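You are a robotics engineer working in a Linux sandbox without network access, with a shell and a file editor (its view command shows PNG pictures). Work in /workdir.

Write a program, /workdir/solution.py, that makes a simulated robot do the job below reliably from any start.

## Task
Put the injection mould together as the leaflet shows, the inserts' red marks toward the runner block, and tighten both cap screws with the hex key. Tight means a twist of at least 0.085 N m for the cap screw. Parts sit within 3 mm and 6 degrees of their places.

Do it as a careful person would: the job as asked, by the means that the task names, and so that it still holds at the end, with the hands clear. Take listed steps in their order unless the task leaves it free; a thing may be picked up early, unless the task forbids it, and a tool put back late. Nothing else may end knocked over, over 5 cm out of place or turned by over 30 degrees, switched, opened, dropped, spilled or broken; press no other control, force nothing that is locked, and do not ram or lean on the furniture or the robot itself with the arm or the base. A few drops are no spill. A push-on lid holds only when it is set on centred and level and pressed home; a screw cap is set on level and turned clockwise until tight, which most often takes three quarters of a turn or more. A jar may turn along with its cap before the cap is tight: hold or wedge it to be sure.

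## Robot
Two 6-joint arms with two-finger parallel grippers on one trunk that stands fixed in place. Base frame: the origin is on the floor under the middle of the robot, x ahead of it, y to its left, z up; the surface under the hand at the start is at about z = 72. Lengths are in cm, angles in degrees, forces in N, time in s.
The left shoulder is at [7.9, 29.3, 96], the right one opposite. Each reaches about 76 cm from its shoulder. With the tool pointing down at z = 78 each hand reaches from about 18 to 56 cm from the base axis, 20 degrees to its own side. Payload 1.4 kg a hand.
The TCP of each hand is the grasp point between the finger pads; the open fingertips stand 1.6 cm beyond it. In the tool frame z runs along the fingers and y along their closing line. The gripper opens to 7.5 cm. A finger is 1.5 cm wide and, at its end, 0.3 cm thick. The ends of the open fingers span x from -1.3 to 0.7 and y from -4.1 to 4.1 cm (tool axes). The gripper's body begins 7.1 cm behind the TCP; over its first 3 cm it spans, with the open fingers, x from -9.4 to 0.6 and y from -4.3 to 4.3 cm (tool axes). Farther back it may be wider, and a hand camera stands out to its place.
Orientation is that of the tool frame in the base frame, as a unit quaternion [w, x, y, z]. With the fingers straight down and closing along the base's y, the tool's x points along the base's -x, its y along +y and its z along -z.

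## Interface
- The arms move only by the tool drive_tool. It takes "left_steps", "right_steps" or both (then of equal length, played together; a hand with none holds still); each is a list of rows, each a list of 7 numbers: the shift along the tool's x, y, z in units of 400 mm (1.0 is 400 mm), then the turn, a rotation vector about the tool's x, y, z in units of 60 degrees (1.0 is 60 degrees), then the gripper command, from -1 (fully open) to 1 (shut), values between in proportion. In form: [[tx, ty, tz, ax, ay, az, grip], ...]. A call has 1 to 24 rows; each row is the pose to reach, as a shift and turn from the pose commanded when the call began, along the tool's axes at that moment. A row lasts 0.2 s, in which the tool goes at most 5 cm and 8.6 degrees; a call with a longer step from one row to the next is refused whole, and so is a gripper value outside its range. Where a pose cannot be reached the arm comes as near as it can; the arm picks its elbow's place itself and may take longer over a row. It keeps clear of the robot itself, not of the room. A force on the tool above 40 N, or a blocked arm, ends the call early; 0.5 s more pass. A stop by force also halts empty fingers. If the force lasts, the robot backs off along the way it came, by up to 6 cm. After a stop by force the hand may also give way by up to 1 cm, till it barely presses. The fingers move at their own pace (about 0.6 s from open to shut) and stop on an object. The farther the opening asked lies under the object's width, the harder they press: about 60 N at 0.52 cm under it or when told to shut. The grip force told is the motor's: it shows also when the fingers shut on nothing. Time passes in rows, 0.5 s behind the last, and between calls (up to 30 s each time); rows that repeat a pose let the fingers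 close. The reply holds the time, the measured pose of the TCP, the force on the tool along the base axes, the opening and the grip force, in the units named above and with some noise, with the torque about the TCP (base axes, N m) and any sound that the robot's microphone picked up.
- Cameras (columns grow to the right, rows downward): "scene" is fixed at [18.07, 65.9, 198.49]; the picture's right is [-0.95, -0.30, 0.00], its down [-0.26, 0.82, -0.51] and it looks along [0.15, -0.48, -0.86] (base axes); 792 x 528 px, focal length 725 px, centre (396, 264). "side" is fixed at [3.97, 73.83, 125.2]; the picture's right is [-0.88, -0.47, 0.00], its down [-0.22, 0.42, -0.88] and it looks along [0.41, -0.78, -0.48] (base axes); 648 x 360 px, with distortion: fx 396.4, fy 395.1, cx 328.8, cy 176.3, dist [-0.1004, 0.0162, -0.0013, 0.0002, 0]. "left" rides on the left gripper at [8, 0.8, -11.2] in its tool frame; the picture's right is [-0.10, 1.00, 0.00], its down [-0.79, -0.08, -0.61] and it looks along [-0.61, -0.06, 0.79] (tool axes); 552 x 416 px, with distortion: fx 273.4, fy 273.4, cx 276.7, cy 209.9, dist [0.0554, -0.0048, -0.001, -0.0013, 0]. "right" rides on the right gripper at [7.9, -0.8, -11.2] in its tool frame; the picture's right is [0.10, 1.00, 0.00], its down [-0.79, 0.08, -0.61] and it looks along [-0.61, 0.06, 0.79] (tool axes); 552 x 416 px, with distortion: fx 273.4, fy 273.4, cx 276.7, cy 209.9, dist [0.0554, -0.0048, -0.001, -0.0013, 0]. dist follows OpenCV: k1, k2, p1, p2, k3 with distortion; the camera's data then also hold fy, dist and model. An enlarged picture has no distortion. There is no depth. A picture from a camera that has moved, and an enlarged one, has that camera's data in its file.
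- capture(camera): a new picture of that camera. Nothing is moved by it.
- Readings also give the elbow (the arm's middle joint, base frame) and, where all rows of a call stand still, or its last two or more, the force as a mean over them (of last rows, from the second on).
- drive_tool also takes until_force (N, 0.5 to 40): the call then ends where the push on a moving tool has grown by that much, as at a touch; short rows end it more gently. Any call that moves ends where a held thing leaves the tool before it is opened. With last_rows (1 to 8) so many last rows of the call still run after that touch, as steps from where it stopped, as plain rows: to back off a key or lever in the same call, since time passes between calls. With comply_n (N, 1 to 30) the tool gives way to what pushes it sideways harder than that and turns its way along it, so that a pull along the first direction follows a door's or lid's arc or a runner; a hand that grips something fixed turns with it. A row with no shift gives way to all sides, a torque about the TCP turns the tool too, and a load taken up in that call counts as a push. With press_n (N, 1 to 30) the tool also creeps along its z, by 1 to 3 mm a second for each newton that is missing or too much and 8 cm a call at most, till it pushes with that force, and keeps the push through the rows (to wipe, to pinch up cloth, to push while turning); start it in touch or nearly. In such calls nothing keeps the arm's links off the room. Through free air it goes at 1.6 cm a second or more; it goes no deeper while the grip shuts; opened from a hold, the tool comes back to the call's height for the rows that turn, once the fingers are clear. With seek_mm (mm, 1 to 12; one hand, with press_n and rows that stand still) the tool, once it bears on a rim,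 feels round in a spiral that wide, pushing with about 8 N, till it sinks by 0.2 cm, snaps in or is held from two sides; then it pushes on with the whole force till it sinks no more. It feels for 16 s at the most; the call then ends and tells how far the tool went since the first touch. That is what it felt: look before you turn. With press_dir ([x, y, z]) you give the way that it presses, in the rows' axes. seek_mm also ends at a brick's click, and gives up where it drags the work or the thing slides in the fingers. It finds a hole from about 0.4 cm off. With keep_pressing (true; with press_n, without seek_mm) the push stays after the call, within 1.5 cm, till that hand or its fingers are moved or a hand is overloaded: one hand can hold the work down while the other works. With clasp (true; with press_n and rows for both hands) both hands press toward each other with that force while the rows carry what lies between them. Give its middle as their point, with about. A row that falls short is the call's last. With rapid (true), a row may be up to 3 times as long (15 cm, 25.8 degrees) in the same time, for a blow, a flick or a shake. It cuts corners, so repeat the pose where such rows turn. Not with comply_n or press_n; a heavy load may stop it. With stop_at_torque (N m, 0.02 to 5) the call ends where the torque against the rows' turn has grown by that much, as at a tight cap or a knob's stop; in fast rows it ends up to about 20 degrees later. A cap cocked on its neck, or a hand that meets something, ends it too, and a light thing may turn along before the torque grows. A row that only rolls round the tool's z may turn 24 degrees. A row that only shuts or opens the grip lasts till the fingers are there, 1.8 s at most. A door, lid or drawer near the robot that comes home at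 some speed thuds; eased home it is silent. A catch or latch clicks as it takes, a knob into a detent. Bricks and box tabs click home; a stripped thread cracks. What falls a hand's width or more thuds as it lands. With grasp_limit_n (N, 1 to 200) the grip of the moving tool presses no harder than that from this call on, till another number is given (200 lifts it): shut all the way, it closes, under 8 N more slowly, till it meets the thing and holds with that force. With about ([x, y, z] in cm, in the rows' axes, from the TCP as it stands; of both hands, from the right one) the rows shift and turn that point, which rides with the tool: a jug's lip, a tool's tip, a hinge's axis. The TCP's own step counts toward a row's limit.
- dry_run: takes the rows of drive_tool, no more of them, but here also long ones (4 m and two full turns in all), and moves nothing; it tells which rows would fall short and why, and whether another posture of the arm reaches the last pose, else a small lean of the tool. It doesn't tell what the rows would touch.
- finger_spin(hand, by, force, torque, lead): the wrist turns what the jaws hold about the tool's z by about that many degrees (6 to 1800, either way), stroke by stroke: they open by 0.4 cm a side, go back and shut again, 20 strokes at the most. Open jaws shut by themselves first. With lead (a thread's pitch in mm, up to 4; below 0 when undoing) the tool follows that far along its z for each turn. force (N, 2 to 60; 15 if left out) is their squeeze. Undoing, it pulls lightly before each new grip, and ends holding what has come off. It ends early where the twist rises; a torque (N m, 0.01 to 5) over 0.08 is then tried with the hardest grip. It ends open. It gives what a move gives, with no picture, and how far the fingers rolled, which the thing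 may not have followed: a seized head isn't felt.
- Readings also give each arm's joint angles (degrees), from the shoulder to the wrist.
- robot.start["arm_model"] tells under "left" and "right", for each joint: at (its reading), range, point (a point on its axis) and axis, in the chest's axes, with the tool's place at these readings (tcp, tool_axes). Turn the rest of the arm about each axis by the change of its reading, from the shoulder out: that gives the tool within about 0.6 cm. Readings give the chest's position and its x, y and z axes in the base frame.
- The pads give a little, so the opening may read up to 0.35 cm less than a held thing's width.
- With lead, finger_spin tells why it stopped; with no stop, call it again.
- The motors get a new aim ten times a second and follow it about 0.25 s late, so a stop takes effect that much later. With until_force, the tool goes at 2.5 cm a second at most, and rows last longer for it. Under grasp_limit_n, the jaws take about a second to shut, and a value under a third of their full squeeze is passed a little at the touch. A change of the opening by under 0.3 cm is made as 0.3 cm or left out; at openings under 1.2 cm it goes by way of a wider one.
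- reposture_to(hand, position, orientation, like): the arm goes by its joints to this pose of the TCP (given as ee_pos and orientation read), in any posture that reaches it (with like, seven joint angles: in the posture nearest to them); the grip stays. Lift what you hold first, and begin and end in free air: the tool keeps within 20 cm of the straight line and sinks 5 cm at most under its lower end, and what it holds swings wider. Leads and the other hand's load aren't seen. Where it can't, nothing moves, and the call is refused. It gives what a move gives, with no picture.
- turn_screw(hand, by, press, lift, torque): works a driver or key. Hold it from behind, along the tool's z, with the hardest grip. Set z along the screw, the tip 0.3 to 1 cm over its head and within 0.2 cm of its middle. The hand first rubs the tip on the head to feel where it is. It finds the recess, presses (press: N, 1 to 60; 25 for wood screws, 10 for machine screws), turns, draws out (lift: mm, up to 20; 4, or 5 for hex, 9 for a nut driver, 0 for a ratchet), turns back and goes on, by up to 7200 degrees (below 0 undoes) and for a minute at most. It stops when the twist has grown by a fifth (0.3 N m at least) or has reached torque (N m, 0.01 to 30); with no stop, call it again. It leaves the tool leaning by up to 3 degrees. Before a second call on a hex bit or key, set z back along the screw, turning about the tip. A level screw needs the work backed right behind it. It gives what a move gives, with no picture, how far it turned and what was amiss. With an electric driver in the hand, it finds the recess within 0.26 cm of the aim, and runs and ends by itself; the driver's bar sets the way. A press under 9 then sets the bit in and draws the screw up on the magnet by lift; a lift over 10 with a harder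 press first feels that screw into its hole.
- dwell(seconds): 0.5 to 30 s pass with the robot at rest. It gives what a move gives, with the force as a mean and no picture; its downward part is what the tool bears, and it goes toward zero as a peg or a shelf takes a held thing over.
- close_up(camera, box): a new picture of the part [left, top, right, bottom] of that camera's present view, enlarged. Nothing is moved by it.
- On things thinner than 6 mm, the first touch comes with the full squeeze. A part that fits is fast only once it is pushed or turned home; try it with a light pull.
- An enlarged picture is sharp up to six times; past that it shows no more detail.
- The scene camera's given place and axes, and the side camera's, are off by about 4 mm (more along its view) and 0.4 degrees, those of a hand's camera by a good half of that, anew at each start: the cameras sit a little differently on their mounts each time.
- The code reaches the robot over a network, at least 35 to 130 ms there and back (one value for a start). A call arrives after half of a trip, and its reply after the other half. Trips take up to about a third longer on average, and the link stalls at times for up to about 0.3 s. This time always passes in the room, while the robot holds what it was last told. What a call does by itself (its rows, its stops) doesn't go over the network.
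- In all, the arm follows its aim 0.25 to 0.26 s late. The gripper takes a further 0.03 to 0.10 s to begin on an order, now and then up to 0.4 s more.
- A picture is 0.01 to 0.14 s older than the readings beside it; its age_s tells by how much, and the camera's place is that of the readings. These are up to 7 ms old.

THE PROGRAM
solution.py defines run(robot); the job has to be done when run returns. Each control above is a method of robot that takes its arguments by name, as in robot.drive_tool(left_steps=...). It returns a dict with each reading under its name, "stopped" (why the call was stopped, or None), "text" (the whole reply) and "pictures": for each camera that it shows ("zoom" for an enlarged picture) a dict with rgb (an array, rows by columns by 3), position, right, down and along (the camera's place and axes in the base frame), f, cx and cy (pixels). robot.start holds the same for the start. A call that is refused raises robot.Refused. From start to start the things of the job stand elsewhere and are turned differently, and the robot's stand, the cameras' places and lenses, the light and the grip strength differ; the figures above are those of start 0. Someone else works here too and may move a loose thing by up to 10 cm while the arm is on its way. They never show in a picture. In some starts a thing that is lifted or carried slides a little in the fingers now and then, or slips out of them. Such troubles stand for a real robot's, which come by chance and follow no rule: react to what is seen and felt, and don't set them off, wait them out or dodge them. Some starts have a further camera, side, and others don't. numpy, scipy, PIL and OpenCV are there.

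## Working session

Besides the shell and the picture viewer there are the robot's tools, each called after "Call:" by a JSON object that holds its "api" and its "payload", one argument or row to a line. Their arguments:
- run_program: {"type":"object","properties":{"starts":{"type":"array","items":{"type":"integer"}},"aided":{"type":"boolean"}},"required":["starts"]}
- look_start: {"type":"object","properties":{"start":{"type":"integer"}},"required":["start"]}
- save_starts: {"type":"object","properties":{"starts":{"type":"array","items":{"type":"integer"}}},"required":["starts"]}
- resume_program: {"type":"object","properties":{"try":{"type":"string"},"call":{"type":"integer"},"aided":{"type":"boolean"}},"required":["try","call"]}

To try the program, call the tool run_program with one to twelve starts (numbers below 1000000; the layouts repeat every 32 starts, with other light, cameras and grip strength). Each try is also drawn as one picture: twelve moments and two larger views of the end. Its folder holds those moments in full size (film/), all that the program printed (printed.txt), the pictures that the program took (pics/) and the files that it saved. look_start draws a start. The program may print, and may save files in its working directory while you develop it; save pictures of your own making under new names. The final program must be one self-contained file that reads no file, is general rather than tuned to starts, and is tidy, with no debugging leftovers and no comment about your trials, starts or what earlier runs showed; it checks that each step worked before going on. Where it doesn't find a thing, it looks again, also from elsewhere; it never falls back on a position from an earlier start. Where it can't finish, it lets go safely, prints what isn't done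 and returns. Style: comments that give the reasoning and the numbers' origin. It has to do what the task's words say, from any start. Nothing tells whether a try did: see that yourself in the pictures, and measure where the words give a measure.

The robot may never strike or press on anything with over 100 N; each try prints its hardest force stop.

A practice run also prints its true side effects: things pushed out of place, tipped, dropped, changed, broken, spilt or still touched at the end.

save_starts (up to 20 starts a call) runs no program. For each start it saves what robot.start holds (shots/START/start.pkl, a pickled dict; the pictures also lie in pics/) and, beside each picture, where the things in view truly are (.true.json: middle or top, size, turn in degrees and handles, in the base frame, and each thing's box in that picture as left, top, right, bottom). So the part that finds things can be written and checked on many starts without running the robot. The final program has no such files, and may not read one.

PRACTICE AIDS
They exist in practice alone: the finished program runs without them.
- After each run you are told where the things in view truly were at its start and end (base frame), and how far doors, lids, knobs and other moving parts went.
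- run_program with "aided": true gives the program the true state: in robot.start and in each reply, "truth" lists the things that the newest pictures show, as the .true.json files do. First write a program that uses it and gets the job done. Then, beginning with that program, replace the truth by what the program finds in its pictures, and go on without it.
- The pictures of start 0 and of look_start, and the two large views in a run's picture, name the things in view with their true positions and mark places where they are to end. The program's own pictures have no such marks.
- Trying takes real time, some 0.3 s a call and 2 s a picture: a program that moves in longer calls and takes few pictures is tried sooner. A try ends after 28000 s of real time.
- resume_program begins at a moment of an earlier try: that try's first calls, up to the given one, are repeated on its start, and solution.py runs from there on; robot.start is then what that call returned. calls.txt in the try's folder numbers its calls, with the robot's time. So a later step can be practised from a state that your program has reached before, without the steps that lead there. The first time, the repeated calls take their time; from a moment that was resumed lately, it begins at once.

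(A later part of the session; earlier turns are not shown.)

```bash
cd /workdir; cat src/50_bench.py src/60_handling.py
```

```text
# ---------------------------------------------------------------- the bench

PADS = np.array([0, 0, 1.1])       # where the fingers hold things, in the tool's frame
# How a held part may lie off the pose in which it was gripped, about the pads: it can't move along the closing line.
HELD_FAST, SLIPPED = spread(0.06, 0.03, 0.04, 0.5, 1.2, 0.6), spread(0.25, 0.04, 0.3, 1, 7, 1.5)


class Bench:
    def __init__(self, robot):
        self.robot = robot
        self.arms = [Arm(robot, "left"), Arm(robot, "right")]
        self.mat, self.racks, self.bolster = (Body(s(), np.eye(4)) for s in (mat_shape, racks_shape, bolster_shape))
        self.fixtures, self.mat.margin = [self.mat, self.racks, self.bolster], -0.15
        self.parts = [Part(kind) for kind in PARTS]
        self.chance = np.random.default_rng(0)
        for arm in self.arms:       # a first guess, till the station has been found: in the middle of the arms' reach
            arm.base = shift(-44, 14, -72.8)

    def other(self, arm):
        return self.arms[arm is self.arms[0]]

    def lying_about(self, *but):
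        held = [arm.held for arm in self.arms]
        return [p for p in self.parts if p.T is not None and p not in held and p not in but]

    # ---- moving

    def travel(self, arm, q):
        way = Surroundings(self, arm).route(q) if leeway(q) > 0 else None
        if way is None:
            raise Setback(f"no free way for the {arm.name} arm")
        path = [arm.q]
        for corner in way:
            # Rows of about 3 cm or 7 degrees; a rest at each corner keeps the lagging arm from cutting it.
            n = int(np.abs((corner - path[-1]) / (4, 4, 5, 6, 6, 7)).max()) + 1
            ease = np.linspace(0, 1, n + 3)[1:]
            path += list(path[-1] + np.outer(ease - 0.1 * np.sin(2 * np.pi * ease), corner - path[-1]))
        if not arm.follow(path[1:]):
            raise Setback(f"the {arm.name} arm was stopped: {arm.reply['stopped']}")

    def go(self, arm, T):
        self.park(self.other(arm))
        self.travel(arm, arm.joints(T))

    def park(self, arm):
        if np.abs(arm.q - arm.parked).max() > 5:
            self.travel(arm, arm.parked)

    # ---- seeing

    def missing(self):
        return [p for p in self.parts if p.T is None]

    def measure_mount(self, arm):
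        """The camera sits some millimetres off its given place; the fingertips show where."""
        arm.set_grip(3.2)
        fingers = Body(hand_shape(round(arm.opening, 2)), np.eye(4))
        view = arm.picture(at(arm.tool(), [(0.6, -2.4, 1.6), (0.6, 2.4, 1.6), (0.6, 0, -2.5)]), 0.6)
        view.T, view.hiders = arm.mount, []
        found = align(view, [fingers], spread(0.25, 0.25, 0.35, 0.2, 0.2, 0.2), [], camera=True)[1] > 0.7
        if found:
            arm.mount = view.T
        return found

    def look(self, arm, points=None, border=1.0):
        """Takes a picture, and sets the arm's pose right by what it shows of the station."""
        covariance, H = arm.camera_doubt()
        view = arm.picture(points, border)
        if arm.held is not None:
            view.hiders.append(Body(arm.held.shape, inv(arm.mount) @ arm.grasp, margin=0.15))
        # A scrap of the mat's edge in an enlarged picture would mislead more than it tells.
        marks = self.fixtures[points is not None:] + [p for p in self.lying_about() if p.fitted and not p.kind.round]
        good, share, information = align(view, marks, covariance, self.lying_about(*marks), camera=True)
        view.located = good > 20 and share > 0.45
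        if view.located:
            arm.correct(view.T, information, covariance, H)
        view.T = arm.camera()
        return view

    def track(self, view, part, doubt):
        """Sets a part's pose right from a picture. False, and no change, if it isn't about there."""
        before = part.T
        good, share, information = align(view, [part], doubt, self.fixtures + self.lying_about(part))
        if good < 12 or share < 0.5:
            part.T = before
            return False
        part.doubt = np.linalg.inv(np.linalg.inv(doubt) + information / 2)
        return True

    def measure_grasp(self, arm, view):
        """Sets the held part's pose in the hand right. False if it isn't seen there any more."""
        part, view.hiders = arm.held, view.hiders[:1]
        fits = []
        for doubt in (HELD_FAST, SLIPPED):
            part.T = arm.tool() @ arm.gripped
            if self.track(view, part, carried(doubt, inv(arm.gripped) @ shift(PADS))):
                fits.append((part.match - 0.12 * (doubt is SLIPPED), doubt is SLIPPED, part.T))
            if part.match > 0.75 or part.seen < 70:
                break
        if fits:
            _, slipped, part.T = max(fits, key=lambda f: f[0])
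            arm.grasp = inv(arm.tool()) @ part.T
            if slipped:
                arm.gripped = arm.grasp
        part.T = arm.tool() @ arm.grasp
        return bool(fits)
# ---------------------------------------------------------------- taking a part and putting it somewhere

def raised(T, rise=HOVER):
    return shift(0, 0, rise) @ T


def slide(arm, T, step=0.6):
    if not arm.follow(arm.line(T, step)):
        raise Setback(f"the {arm.name} arm was stopped: {arm.reply['stopped']}")


def rise(arm, height=HOVER):
    slide(arm, raised(arm.tool(), height), 0.8)


def close_in(arm, T, locate, sideways, height):
    """Brings the pads to their place at T(), looking again after every step."""
    lag, blocked = np.zeros(3), 0
    for _ in range(9):
        miss = arm.miss(T(), PADS)
        if blocked < 2 and (abs(miss[2]) > height or norm(miss[:2]) > 0.5 or abs(miss[3]) > 5):
            target, before = shift(lag) @ T(), arm.tool()[2, 3]
            slide(arm, target)
            lag = np.clip(0.5 * lag + 0.6 * arm.miss(target, PADS)[:3], -0.3, 0.3)
            blocked += miss[2] < -height and arm.tool()[2, 3] > before - 0.04     # a fingertip is on the table
        elif not arm.nudge(miss[[0, 1, 3]], arm.sweep(PADS)[[0, 1, 3]], (sideways, 2.0)):
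            break
        locate()
    if norm(arm.miss(T(), PADS)[:3]) > 0.6:
        raise Setback(f"the {arm.name} hand doesn't get to its place")


def reach_round(bench, part, move):
    """Puts the open fingers round a part. Returns the function that measures its pose anew."""
    arm, G = move.arm, move.grasp.G
    part.T = move.begin
    arm.set_grip(move.opening[0])
    bench.go(arm, raised(part.T @ G))
    bench.look(arm)

    def locate(doubt=0.15):
        # A picture tells little of distance and tilt. So that these can't drift, each fit begins with the tilt
        # that the part was found with, and where its line of sight passes closest by the place that it was found at.
        middle, turned = at(move.begin, part.kind.middle), rotvec(part.T[:3, :3] @ move.begin[:3, :3].T) * Z
        off, sight, tie = part.middle() - middle, part.middle() - arm.camera()[:3, 3], weights(0.3, 0.3, 0.1)
        part.T = shift(off - sight * (sight @ tie @ off) / (sight @ tie @ sight)) @ turn_about(middle, rot(turned)) @ move.begin
        if not bench.track(arm.picture(part.points()), part, resting_doubt(part, doubt, 12 * doubt, 0.1)):
            raise Setback(f"the {part.kind.name} isn't where it was")
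    locate(0.3)
    # First to where the fingertips are just over the part, then down round it.
    over = part.points()[:, 2].max() + 0.45 - at(part.T @ G, [(0.6, 0, 1.6), (-0.5, 0, 1.6)])[:, 2].min()
    close_in(arm, lambda: raised(part.T @ G, over), locate, 0.15, 0.4)
    close_in(arm, lambda: part.T @ G, locate, 0.12, 0.13)
    return locate


def take(bench, part, move):
    arm, G = move.arm, move.grasp.G
    reach_round(bench, part, move)
    arm.set_grip(0)
    if abs(arm.opening - move.grasp.width + 0.1) > 0.3:
        raise Setback(f"the fingers didn't close on the {part.kind.name}")
    # Closing centres the part and turns it square to the pads; the rest stays as it was seen.
    off = twist(inv(shift(PADS)) @ inv(arm.tool()) @ part.T @ G @ shift(PADS)) * (1, 0, 1, 0, 1, 0)
    arm.held, arm.held_width = part, arm.opening
    arm.grasp = arm.gripped = shift(PADS) @ from_twist(off) @ inv(shift(PADS)) @ inv(G)
    rise(arm)
    if not bench.measure_grasp(arm, arm.picture(at(arm.tool() @ arm.grasp, part.kind.points), 0.8)):
        raise Setback(f"the {part.kind.name} isn't held as it should be")


def watch(bench, arm):
    """A picture that shows both the held part and what is under it."""
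    points = at(arm.tool() @ arm.grasp, arm.held.kind.points)
    bench.measure_grasp(arm, bench.look(arm, np.r_[points, points - Z], 3.0))


def line_up(bench, arm, T, within):
    """Brings the held part to where the shoulder alone will lower it onto T, and tells how far that
    is. On a straight way down the joints break loose one after another, and the part strays by
    2 or 3 mm; a single joint's arc is slanted, but sure."""
    lag, touch, stuck, floor = np.zeros(3), 0.0, 0, arm.floor.copy()
    for _ in range(18):
        foot, held, before = arm.grasp[:3, 3], arm.held, arm.q
        sweep, miss = arm.sweep(foot), arm.miss(T @ inv(arm.grasp), foot)
        slant = sweep[:3, 1] / sweep[2, 1]
        landing = np.array([[1, 0, -slant[0], 0], [0, 1, -slant[1], 0], [0, 0, 0, 1]])
        gap = held.points()[:, 2].min() - T[2, 3] - touch
        if stuck > 2 and gap < 0.45:      # the wrist doesn't budge: the part is lower than it seems, and touches
            touch, gap, stuck, arm.floor = touch + gap, 0, 0, floor.copy()
        if gap < 0.2:
            back_off(arm, 0.5 - gap)
        elif gap > 1.05 or norm((landing @ miss)[:2]) > 0.6 or angle_between(held.T[:3, 2], T[:3, 2]) > 2.5:
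            target = shift((0.6 + touch) * slant + lag) @ T @ inv(arm.grasp)
            if gap < 0.6:
                back_off(arm, 0.9 - gap)
            slide(arm, target)
            lag = 0.5 * lag + 0.6 * arm.miss(target, foot)[:3]
        elif arm.nudge(landing @ miss, landing @ sweep, within):
            stuck = stuck + 1 if np.abs(arm.q - before)[3:].max() < 0.04 else 0
        else:
            break
        watch(bench, arm)
    return -miss[2] - touch


def shaken(arm, aims, size, roll=0.0):
    """The aims with a circling of the wrist laid over them, by so many degrees more than its friction."""
    phase = np.arange(len(aims))[:, None] * np.pi / 4 - (0, np.pi / 2, 0)
    circling = np.clip(1.42 * np.cos(phase * (1, 1, 1.5)), -1, 1) * (arm.friction()[3:] + np.c_[size]) * (1, 1, roll)
    return aims + np.pad(circling, ((0, 0), (3, 0)))


def shoulder_aims(arm, rise):
    """Aims with which the shoulder alone raises the fingertips so far."""
    step = rise / arm.sweep(PADS)[2, 1]
    return arm.q + np.outer(np.sign(step) * arm.friction()[1] + step * np.array([0.3, 0.6, 1, 1]), np.eye(6)[1])


def dip(arm, gap, force):
    """Aims that lower the held part across a gap by the shoulder alone, and press it down lightly."""
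    aims = shoulder_aims(arm, -gap - 0.1)
    aims[-1] -= force * arm.sweep(arm.grasp[:3, 3])[2] / RAD / 100 * SOFTNESS * (0, 1, 1, 1, 1, 0)
    return aims


def try_rim(arm, gap, roll):
    """Sets the held part on a rim. The wrist then circles more and more, so that the part slides
    round till it drops in, and the arm follows it down a little."""
    aims = dip(arm, gap, 2.0)
    lower = aims[-1] + arm.joints(raised(arm.tool(), -0.7)) - arm.q
    lower[2] += np.sign(lower[2] - aims[-1, 2]) * arm.friction()[2]
    circles = np.r_[np.tile(aims[-1], (16, 1)), np.linspace(aims[-1], lower, 8)]
    arm.drive([*aims, *shaken(arm, circles, np.r_[np.linspace(0.1, 0.8, 16), np.full(8, 0.3)], roll), lower])


def back_off(arm, height):
    """Up by the shoulder alone. It breaks loose in steps of some millimetres, or not at once."""
    begin = arm.tool()[2, 3]
    for more in (0, 0.15, 0.3, 0.5):
        left = height - (arm.tool()[2, 3] - begin)
        if left > 0.4 * height:
            arm.drive(shoulder_aims(arm, left + more))


def press_down(arm, T, roll):
    """Lowers the held part along its guide to a little under T, shaking it so that it can't wedge."""
    path = arm.line(raised(T, -0.5) @ inv(arm.grasp), 0.2)
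    aims = np.r_[path, np.tile(path[-1], (6, 1))] + np.sign(path[-1] - arm.q) * arm.friction() * (0, 1, 1, 0, 0, 0)
    arm.drive([*shaken(arm, aims, np.full(len(aims), 0.1), roll), aims[-1]])


def let_go(arm, opening):
    part, arm.held = arm.held, None
    part.T = arm.tool() @ arm.grasp
    arm.drive([arm.q])
    arm.set_grip(opening)
    rise(arm)


def seat(bench, arm, goal, rims):
    """Lowers the held part into its place, past the rims: the heights over that place at which it can catch."""
    part, rims = arm.held, list(rims)
    top, roll = rims[-1], 0.0 if part.kind.round else 1.0
    within = (0.05, 3.0 if part.kind.round else min(0.35, 2.5 / part.kind.radius))
    misses, presses, error, aside = 0, 0, np.zeros(3), np.zeros(3)
    watch(bench, arm)
    while misses < 7:
        if rims:
            target = raised(goal, rims[0])
            try_rim(arm, line_up(bench, arm, shift(error + aside) @ target, within), roll)
            watch(bench, arm)
            off = part.T[:3, 3] - target[:3, 3]
            if off[2] - error[2] < -0.4:
                rims, aside = rims[1:], np.zeros(3)
                continue
            # It rests on the rim, so its height is known: what the picture says beyond that is an error
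            # along the line of sight. The next try aims against the miss, and a little round about.
            sight = part.T[:3, 3] - arm.camera()[:3, 3]
            error = sight / sight[2] * np.clip(off[2], -0.3, 0.15)
            missed, misses = (off - error - aside) * (1, 1, 0), misses + 1
            aside = -0.5 * unit(missed) * min(norm(missed), 0.2) + 0.06 * (misses > 1) * (rot(110 * misses * Z) @ X)
        elif part.T[2, 3] - goal[2, 3] - error[2] < (0.1, 0.2, 0.3, top - 0.45)[presses]:
            return
        elif presses < 3:
            press_down(arm, goal, roll)
            presses += 1
            watch(bench, arm)
        else:
            rise(arm, 1.5)
            rims, misses, presses = [top], misses + 1, 0
            watch(bench, arm)
    raise Setback(f"the {part.kind.name} doesn't go in")


def fit_in(bench, move, rims):
    arm, part, goal = move.arm, move.arm.held, move.end
    bench.go(arm, raised(goal, rims[0] + 2) @ inv(arm.grasp))
    bench.look(arm)
    seat(bench, arm, goal, rims)
    let_go(arm, move.opening[1])
    bench.look(arm)
    part.T = goal = raised(goal, -part.kind.drop)
    seen = bench.track(bench.look(arm, part.points(), 1.5), part, spread(0.03, 0.03, 0.2, 0.5, 0.5, 0.7))
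    if not seen or norm(part.T[:3, 3] - goal[:3, 3]) > 0.25:
        raise Setback(f"the {part.kind.name} isn't in its place")
    # It stands level on its seat; only its play sideways is taken from the picture.
    part.T = goal @ from_twist(twist(inv(goal) @ part.T) * (1, 1, 0, 0, 0, 1))
    part.fitted = True


def lay_down(bench, move):
    arm, part = move.arm, move.arm.held
    bench.go(arm, raised(move.end) @ inv(arm.grasp))
    bench.look(arm)
    if not bench.measure_grasp(arm, arm.picture(at(arm.tool() @ arm.grasp, part.kind.points), 0.8)):
        raise Setback(f"the {part.kind.name} isn't held as it should be")
    slide(arm, raised(move.end, 0.3) @ inv(arm.grasp))
    bench.look(arm)
    arm.drive(dip(arm, at(arm.tool() @ arm.grasp, part.kind.points)[:, 2].min(), 1.5))
    let_go(arm, move.opening[1])
    part.T = shift(*(part.T[:2, 3] - move.end[:2, 3]), 0) @ move.end
    bench.look(arm)
    if not bench.track(arm.picture(part.points()), part, resting_doubt(part, 0.2, 4)) or part.match < 0.65:
        raise Setback(f"the {part.kind.name} didn't stay as it was laid")


def put_aside(bench, move):
    """Lays the held part down on the mat, wherever the grasp that it is in allows."""
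    arm, part = move.arm, move.arm.held
    poses = (np.array(stopovers(bench, part, 8))[:, None] @ part.kind.turns).reshape(-1, 4, 4)
    costs, around = pose_costs(arm, poses @ move.grasp.G), Surroundings(bench, arm)
    for k in np.argsort(costs)[:60]:
        cramped, opening = hand_room(around, poses[k] @ move.grasp.G, move.grasp.width)
        if costs[k] + cramped < NEVER:
            return lay_down(bench, Move(arm, move.grasp, move.begin, poses[k], (opening, opening), False))
    raise Setback(f"there is no room for laying the {part.kind.name} down")
```

```bash
cd /workdir; cat src/55_finding.py
```

```text
# ---------------------------------------------------------------- finding the station and the parts

TABLE_AREA = ((-19.5, 24.0), (-56.0, 54.0))     # where a loose part can be, in front of the leaflet
DIRECTIONS = 8


class Evidence:
    """For each pixel and each direction, how much speaks for an edge there that nothing known explains."""

    def __init__(self, view, level, outlined=(), covered=()):
        self.view, self.level = view, level
        angles = np.arange(DIRECTIONS) * np.pi / DIRECTIONS
        across = (edge_response(view, level) @ np.float32([np.cos(angles), np.sin(angles)])) ** 2
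        known = np.zeros(across.shape[:2], np.uint8)
        for body in outlined:
            for u, v in self.pixels(Outline(view, body, [], most=3000).uv):
                cv2.circle(known, (int(u), int(v)), 3, 1, -1)
        for body, T in [(b, b.T) for b in covered] + [(b, view.T @ b.T) for b in view.hiders]:
            for solid in body.shape.solids:
                if at(inv(view.T) @ T, solid.corners)[:, 2].min() > 1:
                    hull = cv2.convexHull(self.pixels(view.project(at(T, solid.corners))))
                    cv2.polylines(cv2.fillConvexPoly(known, hull, 1), [hull], True, 1, 7)
        across[known > 0] = 0
        self.across = cv2.dilate(across, np.ones((3, 3)))
        # An edge of a shape gains where the picture has one, and loses where the picture is plain.
        gain = np.where(known[..., None] > 0, -0.1, self.across - 0.35).transpose(2, 0, 1)
        self.border = 60
        self.gain = np.pad(gain, ((0, 0), (self.border,) * 2, (self.border,) * 2), constant_values=-0.1).astype(np.float32)

    def pixels(self, uv):
        return np.round((uv + 0.5) / self.level - 0.5).astype(np.int32)

    def has_corners(self, points, reach):
        """Whether edges of two directions lie within reach (cm) of each point: a shadow's or a table's edge has one."""
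        found = []
        for point, (u, v) in zip(points, self.pixels(self.view.project(points))):
            n = int(reach * self.view.scale(point) / self.level)
            best = self.across[max(v - n, 0):v + n + 1, max(u - n, 0):u + n + 1].max((0, 1), initial=0)
            found.append(np.minimum(best, np.roll(best, DIRECTIONS // 2)).max() > 0.42)
        return np.array(found, bool)

    def scores(self, shape, poses, reach):
        """How well a shape fits at each pose, shifted across the view by up to reach (cm); and those shifted poses."""
        view, eye, middle = self.view, self.view.T[:3, 3], poses[:, :3, 3].mean(0)
        eyes = np.einsum("hji,hj->hi", poses[:, :3, :3], eye - poses[:, :3, 3])
        edges = np.array([visible_edges(shape, tuple(e)) for e in np.round(6 * unit(eyes)).tolist()])
        local = inv(view.T) @ poses
        begin, end = (view.pixels((p @ local[:, :3, :3].transpose(0, 2, 1) + local[:, None, :3, 3]).reshape(-1, 3))
                      for p in (edges[..., :3], edges[..., :3] + edges[..., 3:]))
        along, scale = end - begin, view.scale(middle)
        direction = np.round(np.arctan2(-along[:, 0], along[:, 1]) / np.pi * DIRECTIONS).astype(int) % DIRECTIONS
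        n = min(int(reach * scale / self.level / 2) + 1, self.border // 4)
        _, rows, columns = self.gain.shape
        u, v = np.clip(self.pixels(begin) + self.border, 2 * n, (columns - 1 - 2 * n, rows - 1 - 2 * n)).T
        shifts = 2 * np.array(list(itertools.product(range(-n, n + 1), repeat=2)))
        index = ((direction * rows + v) * columns + u).astype(np.int32)[:, None] + (shifts @ (1, columns)).astype(np.int32)
        length = (np.linalg.norm(along, axis=1) / scale).astype(np.float32).reshape(len(poses), 1, -1)
        total = (length @ self.gain.take(index).reshape(len(poses), -1, len(shifts)))[:, 0]
        moved = poses.copy()
        moved[:, :3, 3] = view.on_level(view.project(middle) + self.level * shifts, middle[2])[total.argmax(1)] - middle + poses[:, :3, 3]
        return total.max(1), moved


@functools.lru_cache(None)
def visible_edges(shape, toward):
    """Sixty-four pieces (beginning, extent) of the edges that a shape shows to a far eye."""
    eye = 30 * unit(toward)
    edges = shape.seen_from(eye)
    edges = edges[::max(1, len(edges) // 400)] * np.r_[np.ones(10), max(1, len(edges) // 400)]
    for solid in shape.solids:
        edges = edges[~solid.hides(edges[:, :3], eye, -0.04)]
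    way = np.cumsum(edges[:, 10])
    picked = edges[np.searchsorted(way, (np.arange(64) + 0.5) / 64 * way[-1])]
    return np.c_[picked[:, :3], picked[:, 3:6] * way[-1] / 64]


def find_station(bench):
    """Looks for the bolster with the right hand's camera, and takes the station's frame from it."""
    arm = bench.arms[1]
    for y, lean in ((-16, 15), (-8, 22), (-26, 8)):
        bench.travel(arm, joints_for(arm.side, pose(rot(-lean * Y) @ DOWN, (33, y, 97))))
        view = arm.picture()
        evidence, found = Evidence(view, 2), []
        grid = np.array([(x, y, 0) for x in range(-15, 16, 3) for y in range(-24, 25, 3)], float)
        for spot in grid[view.inside(view.project(grid), 20)]:
            poses = np.array([pose(rot(yaw * Z), spot) for yaw in range(-24, 25, 3)])
            scores, poses = evidence.scores(bench.bolster.shape, poses, 1.8)
            found.append((scores.max(), poses[scores.argmax()]))
        for _, T in sorted(found, key=lambda f: -f[0])[:3]:
            view.T = inv(T) @ arm.camera()
            good, share, information = align(view, bench.fixtures, spread(0.7, 0.7, 1, 2, 2, 2), [], camera=True)
            if good > 150 and share > 0.65:
                # How much of the turn is the station's and how much the arm's error is left to the filter.
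                arm.base = shift(view.T[:3, 3] - arm.camera()[:3, 3]) @ arm.base
                arm.correct(view.T, information, *arm.camera_doubt())
                bench.arms[0].base = arm.base
                return
    raise Setback("the bolster is nowhere to be seen")


def support(bench, points):
    """The height of what lies under each point: the table, the mat, or the top of what is fixed on it."""
    level = np.full(len(points), TABLE)
    for body in bench.fixtures + [p for p in bench.parts if p.fitted and not p.kind.round]:
        for solid in body.shape.solids:
            corners = at(body.T, solid.corners)
            over = ((points[:, :2] > corners[:, :2].min(0)) & (points[:, :2] < corners[:, :2].max(0))).all(1)
            level[over] = np.maximum(level[over], corners[:, 2].max())
    return level


def way_off_mat(point, reach):
    """The direction across the mat's edge, if that is within reach of the point."""
    beyond = np.array([MAT_X[0] - point[0], point[0] - MAT_X[1], MAT_Y[0] - point[1], point[1] - MAT_Y[1]])
    return (-X, X, -Y, Y)[beyond.argmax()] if abs(beyond.max()) < reach else None


def ways_to_lie(kind, spot):
    """A part across the mat's edge is tilted, a pin there maybe against it."""
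    outward = way_off_mat(spot, min(kind.radius, 6) + 1)
    if outward is None:
        return kind.lies.copy()
    tilts = (0, 4, 8, 13) if kind is PLATE else (-16, 0, 9, 18, 30) if kind.radius < 2 else (0, 9, 18)
    return np.concatenate([turn(tilt * np.cross(Z, outward)) @ kind.lies for tilt in tilts])


def best_unlike(kind, scores, poses, count):
    """The best-scored poses, no two of them turned alike."""
    found = []
    for _ in range(count):
        best = scores.argmax()
        found.append((scores[best], kind, poses[best]))
        alike = np.einsum("hij,sij->hs", poses[:, :3, :3], (poses[best] @ kind.turns)[:, :3, :3]).max(1) > 2.92
        scores = np.where(alike, -np.inf, scores)
    return found


def guesses(evidence, kinds, spot, reach, count=1):
    """The likeliest (score, kind, pose) of a part that is seen against this spot of the ground."""
    eye, found = evidence.view.T[:3, 3], []
    for kind in kinds:
        poses = ways_to_lie(kind, spot)
        middles = poses[:, :3, :3] @ kind.middle
        poses[:, :3, 3] = spot + np.outer(middles[:, 2] + poses[:, 2, 3], (eye - spot) / (eye - spot)[2]) - middles
        found += best_unlike(kind, *evidence.scores(kind.shape, poses, reach), count)
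    return sorted(found, key=lambda f: -f[0])


def resting_doubt(part, sideways, turned, upward=0.05):
    """How unsure a lying part's pose is: it stays on what it rests on, and that is level except at the mat's edge."""
    tilted = 0.8 if way_off_mat(part.middle(), part.kind.radius) is None else max(0.8, turned / 1.5)
    return carried(spread(sideways, sideways, upward, tilted, tilted, turned), inv(part.T) @ shift(part.middle()))


def settle(bench, part, way):
    """Moves a part that was seen along a line till it rests on something. Where all
    under it is level, it can only lie in one of its kind's ways, and is set so."""
    kind = part.kind
    for _ in range(3):
        skin = at(part.T, kind.skin)
        level = support(bench, skin)
        part.T = shift(way / way[2] * (level - skin[:, 2]).max()) @ part.T
        up = kind.ups[(kind.ups @ part.T[2, :3]).argmax()]
        if kind.round:      # it may have rolled by any angle
            up = np.r_[unit(part.T[2, :2]) * norm(up[:2]), up[2]]
        if np.ptp(level) < 0.1 and angle_between(up, part.T[2, :3]) < 9:
            part.T = part.T @ turn_about(kind.middle, swing(up, part.T[2, :3]))


def colour(view, points):
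    return np.median(view.sample(view.project(points)[None])[0], 0) + 5


def has_its_colours(view, part):
    """Copper and brass are warm; pins, screws, ring and key nearly black; steel is neither warm nor the mat's green."""
    inside = np.concatenate([s.centre + k * (s.corners - s.centre) for s in part.shape.solids for k in (0.2, 0.5, 0.8)])
    red, green, blue = colour(view, at(part.T, inside))
    if part.kind in (BRASS, RUNNER):
        return red > 1.35 * blue
    dark = red + green + blue < 2.1 * np.median(view.rgb[::8, ::8])
    return red < 1.35 * blue and (dark if part.kind in (CORE, SCREW, RING, KEY) else green < 0.57 * (red + blue))


def marks_agree(view, part):
    """Whether an insert's red marks show where its pose has them; one that stands shows them from all sides."""
    red, green, _ = colour(view, at(part.T, [(-1.9, y, 2.42) for y in (-1.3, -1, -0.7, 0.7, 1, 1.3)]))
    return part.kind is not INSERT or red > 1.1 * green or (part.lost and part.T[2, 2] < 0.8)


def certainty(bench, view, part):
    """The share of a fitted part's edges that the picture shows, lessened if one of its sides is
    wanting (a long straight edge would pass for a block) or if much of it is out of sight."""
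    outline, points = view.outlines[0], part.points()
    sides = [outline.good[facing].mean() for way in circle(1.0, n=8)[:, :2]
             for facing in [outline.normal @ way > 0.6] if facing.sum() > 5]
    shown = (view.inside(view.project(points)) & ~view.hidden(points, bench.fixtures[1:] + bench.lying_about(part))).mean()
    return has_its_colours(view, part) * marks_agree(view, part) * min(part.match, min(sides, default=0) + 0.35, shown + 0.3)


def identify(bench, arm, points, least):
    """Settles in an enlarged picture which missing part lies about these points, and how.
    Tells whether something was seen there that is worth another look."""
    missing = {p.kind: p for p in bench.missing() if p.lost or not p.kind.homes}
    for _ in range(2):
        view = arm.picture(points, 1.5)
        eye, middle = view.T[:3, 3], (points.min(0) + points.max(0)) / 2
        spot = view.on_level(view.project(middle), points[:, 2].min())[0]
        evidence = Evidence(view, max(1.0, view.scale(middle) / 15), bench.fixtures, bench.lying_about())
        fits = []
        for score, kind, T in guesses(evidence, missing, spot, 1.0, 8):
            part = missing[kind]
            part.T = T
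            if score > 0 and len(fits) < 8 and has_its_colours(view, part) and bench.track(view, part, resting_doubt(part, 0.15, 4, 0.15)):
                settle(bench, part, eye - middle)
                if bench.track(view, part, resting_doubt(part, 0.05, 2)):
                    fits.append(((part.match - 0.6) * part.length, certainty(bench, view, part), part, part.T))
            part.T = None
        if not fits:
            return False
        _, sure, part, T = max(fits, key=lambda f: (f[1] > least, f[0]))
        points = at(T, part.kind.points)
        if view.inside(view.project(points)).all():
            break
    if sure > least:
        part.T, part.only_view = T, None
        settle(bench, part, eye - middle)
        if way_off_mat(part.middle(), part.kind.radius + 0.7) is not None or part.lost:
            part.only_view = view
    return 0.4 < sure <= least


def in_plain_view(view, points, bodies=()):
    uv = view.project(points)
    near = np.linalg.norm(points - view.T[:3, 3], axis=1) < 42
    return near & view.inside(uv, 14) & (uv[:, 1] < 0.55 * view.height) & ~view.hidden(points, list(bodies))


def detect(bench, arm, view, least):
    """Finds what missing parts this picture shows: in their racks first, then lying loose. Returns the doubtful places."""
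    for part in bench.missing():
        for T in part.kind.homes:
            points = at(T, part.kind.points)
            if in_plain_view(view, points).mean() > 0.9 and all(norm(p.middle() - at(T, part.kind.middle)) > 1 for p in bench.lying_about()):
                part.T, near = T, arm.picture(points)
                if bench.track(near, part, spread(0.15, 0.15, 0.05, 1, 1, 1)) and part.match > least - 0.15 and has_its_colours(near, part):
                    break
                part.T = None
    kinds = {p.kind for p in bench.missing() if p.lost or not p.kind.homes}
    evidence = Evidence(view, 1, bench.fixtures, bench.lying_about())
    spots = table_grid(bench, 2.0)
    spots = spots[in_plain_view(view, spots) & ((spots[:, 2] <= 0) | any(p.lost for p in bench.missing()))]
    found = [g for spot in spots[evidence.has_corners(spots, 1.8)] for g in guesses(evidence, kinds, spot, 1.1)]
    tried, doubtful = [], []
    for score, kind, T in sorted(found, key=lambda f: -f[0]):
        middle = at(T, kind.middle)
        if score < 0.6 or len(tried) > 9:
            break
        taken = any(min(s.clearance(at(inv(p.T), middle)) for s in p.shape.solids) < 0.8 for p in bench.lying_about())
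        if (not taken and all(norm(middle - other) > 2 for other in tried)
                and any(p.kind is kind for p in bench.missing()) and has_its_colours(view, Part(kind, T))):
            tried.append(middle)
            if identify(bench, arm, at(T, kind.points), least):
                doubtful.append(middle)
    return doubtful


def table_grid(bench, step):
    grid = np.array([(x, y, 0) for x in np.arange(*TABLE_AREA[0], step) for y in np.arange(*TABLE_AREA[1], step)])
    grid[:, 2] = support(bench, grid)
    return grid


def look_toward(bench, spot, variety, arms, unlike=None):
    """Takes a camera to where it has the spot 26 cm off and clear of the fingers, and
    if possible from another side than the eye `unlike`. Returns its arm, or None."""
    options, around = [], {}
    for arm in arms:
        sight = at(arm.mount, 26 * unit([0, -0.42, 1]))
        poses = np.array([pose(R, spot - R @ sight) for R in
                          (rot(yaw * Z) @ rot(-lean * Y) @ DOWN for yaw in range(-120, 121, 15) for lean in (-12, 0, 12, 24, 36))])
        costs = pose_costs(arm, poses) + variety * bench.chance.random(len(poses)) + np.abs(arm.joints(poses) - arm.q).max(1) / 150
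        if unlike is not None:
            costs += 60 * np.maximum(unit((poses @ arm.mount)[:, :3, 3] - spot) @ unit(unlike - spot) - 0.6, 0) ** 2
        options += [(cost, arm, T) for cost, T in zip(costs, poses) if cost < NEVER and T[2, 3] > 9]
    for _, arm, T in sorted(options, key=lambda o: o[0]):
        if arm not in around:
            around[arm] = Surroundings(bench, arm, alone=True)
        if min(around[arm].room(arm.joints(T), arm.opening)) > 3:
            bench.go(arm, T)
            return arm
    return None


def second_look(bench, part):
    """One picture doesn't tell whether a part is on the mat, beside it or tilted over its edge.
    A second one from another side does. If that shows no such part, it counts as lost."""
    kind, first, middle = part.kind, part.only_view, part.middle()
    sight = unit(middle - first.T[:3, 3])
    points = np.r_[part.points() + sight, part.points() - sight]
    for count in range(3):
        arm = look_toward(bench, middle, 2.5 * count, bench.arms, first.T[:3, 3])
        if arm is None or not bench.look(arm).located:
            continue
        views, others = [first, arm.picture(points)], bench.lying_about(part)
        evidence = [Evidence(v, max(1.0, v.scale(middle) / 15), bench.fixtures, others) for v in views]
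        turned = ways_to_lie(kind, middle)
        turned[:, :3, 3] = middle - turned[:, :3, :3] @ kind.middle
        layers = [shift(depth * sight) @ turned for depth in np.arange(-1.2, 1.3, 0.3)]
        scores = np.concatenate([sum(e.scores(kind.shape, poses, 0.2)[0] for e in evidence) for poses in layers])
        fits = []
        for _, _, T in best_unlike(kind, scores, np.concatenate(layers), 6):
            part.T = T
            fit(views, [part], part, T, np.linalg.inv(resting_doubt(part, 0.3, 9, 0.3)), bench.fixtures + others, 14)
            T, sure, worth = part.T, [], 0
            for view in views:      # each camera's place is a little off, so each picture is judged by itself
                seen = bench.track(view, part, spread(0.05, 0.05, 0.05, 0.3, 0.3, 0.3))
                sure.append(certainty(bench, view, part) if seen else 0)
                part.T, worth = T, worth + (part.match - 0.5) * part.length
            if min(sure) > 0.6:
                fits.append((worth, T))
        if fits:
            part.T, part.only_view = max(fits, key=lambda f: f[0])[1], None
            return settle(bench, part, Z)
    part.T, part.only_view, part.lost = None, None, True


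def search(bench, enough, near, rounds=3):
    """Looks over the table, from a place outward, till enough() has been found. Each round
    looks from other sides, and is a little less particular."""
    def settled():
        if enough():
            for part in bench.lying_about():
                if part.only_view is not None:
                    second_look(bench, part)
        return enough()
    cells = table_grid(bench, 3.0)
    neighbours = np.linalg.norm(cells[:, None] - cells, axis=2) < 9
    for count in range(rounds):
        unseen, doubtful, second_looks = np.ones(len(cells), bool), [], 0
        while (doubtful or unseen.any()) and not settled():
            again = bool(doubtful)
            if again:
                spot, second_looks = doubtful.pop(), second_looks + 1
            else:
                worth = (neighbours @ unseen.astype(float)) * unseen * np.exp(-np.linalg.norm(cells - near, axis=1) / 20)
                spot = cells[worth.argmax()]
            unseen &= np.linalg.norm(cells - spot, axis=1) > 5
            arm = look_toward(bench, spot, 2.5 * (count + again), bench.arms)
            if arm is not None:
                view = bench.look(arm)
                doubtful += detect(bench, arm, view, 0.76 - 0.06 * count)
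                doubtful = [d for k, d in enumerate(doubtful) if second_looks < 8 and all(norm(d - e) > 4 for e in doubtful[:k])
                            and not (again and norm(d - spot) < 4) and all(norm(d - p.middle()) > 2.5 for p in bench.lying_about())]
                unseen &= ~in_plain_view(view, cells + 0.5 * Z, bench.fixtures[1:] + bench.lying_about())
        for part in bench.missing():
            part.lost = True
    return settled()
```

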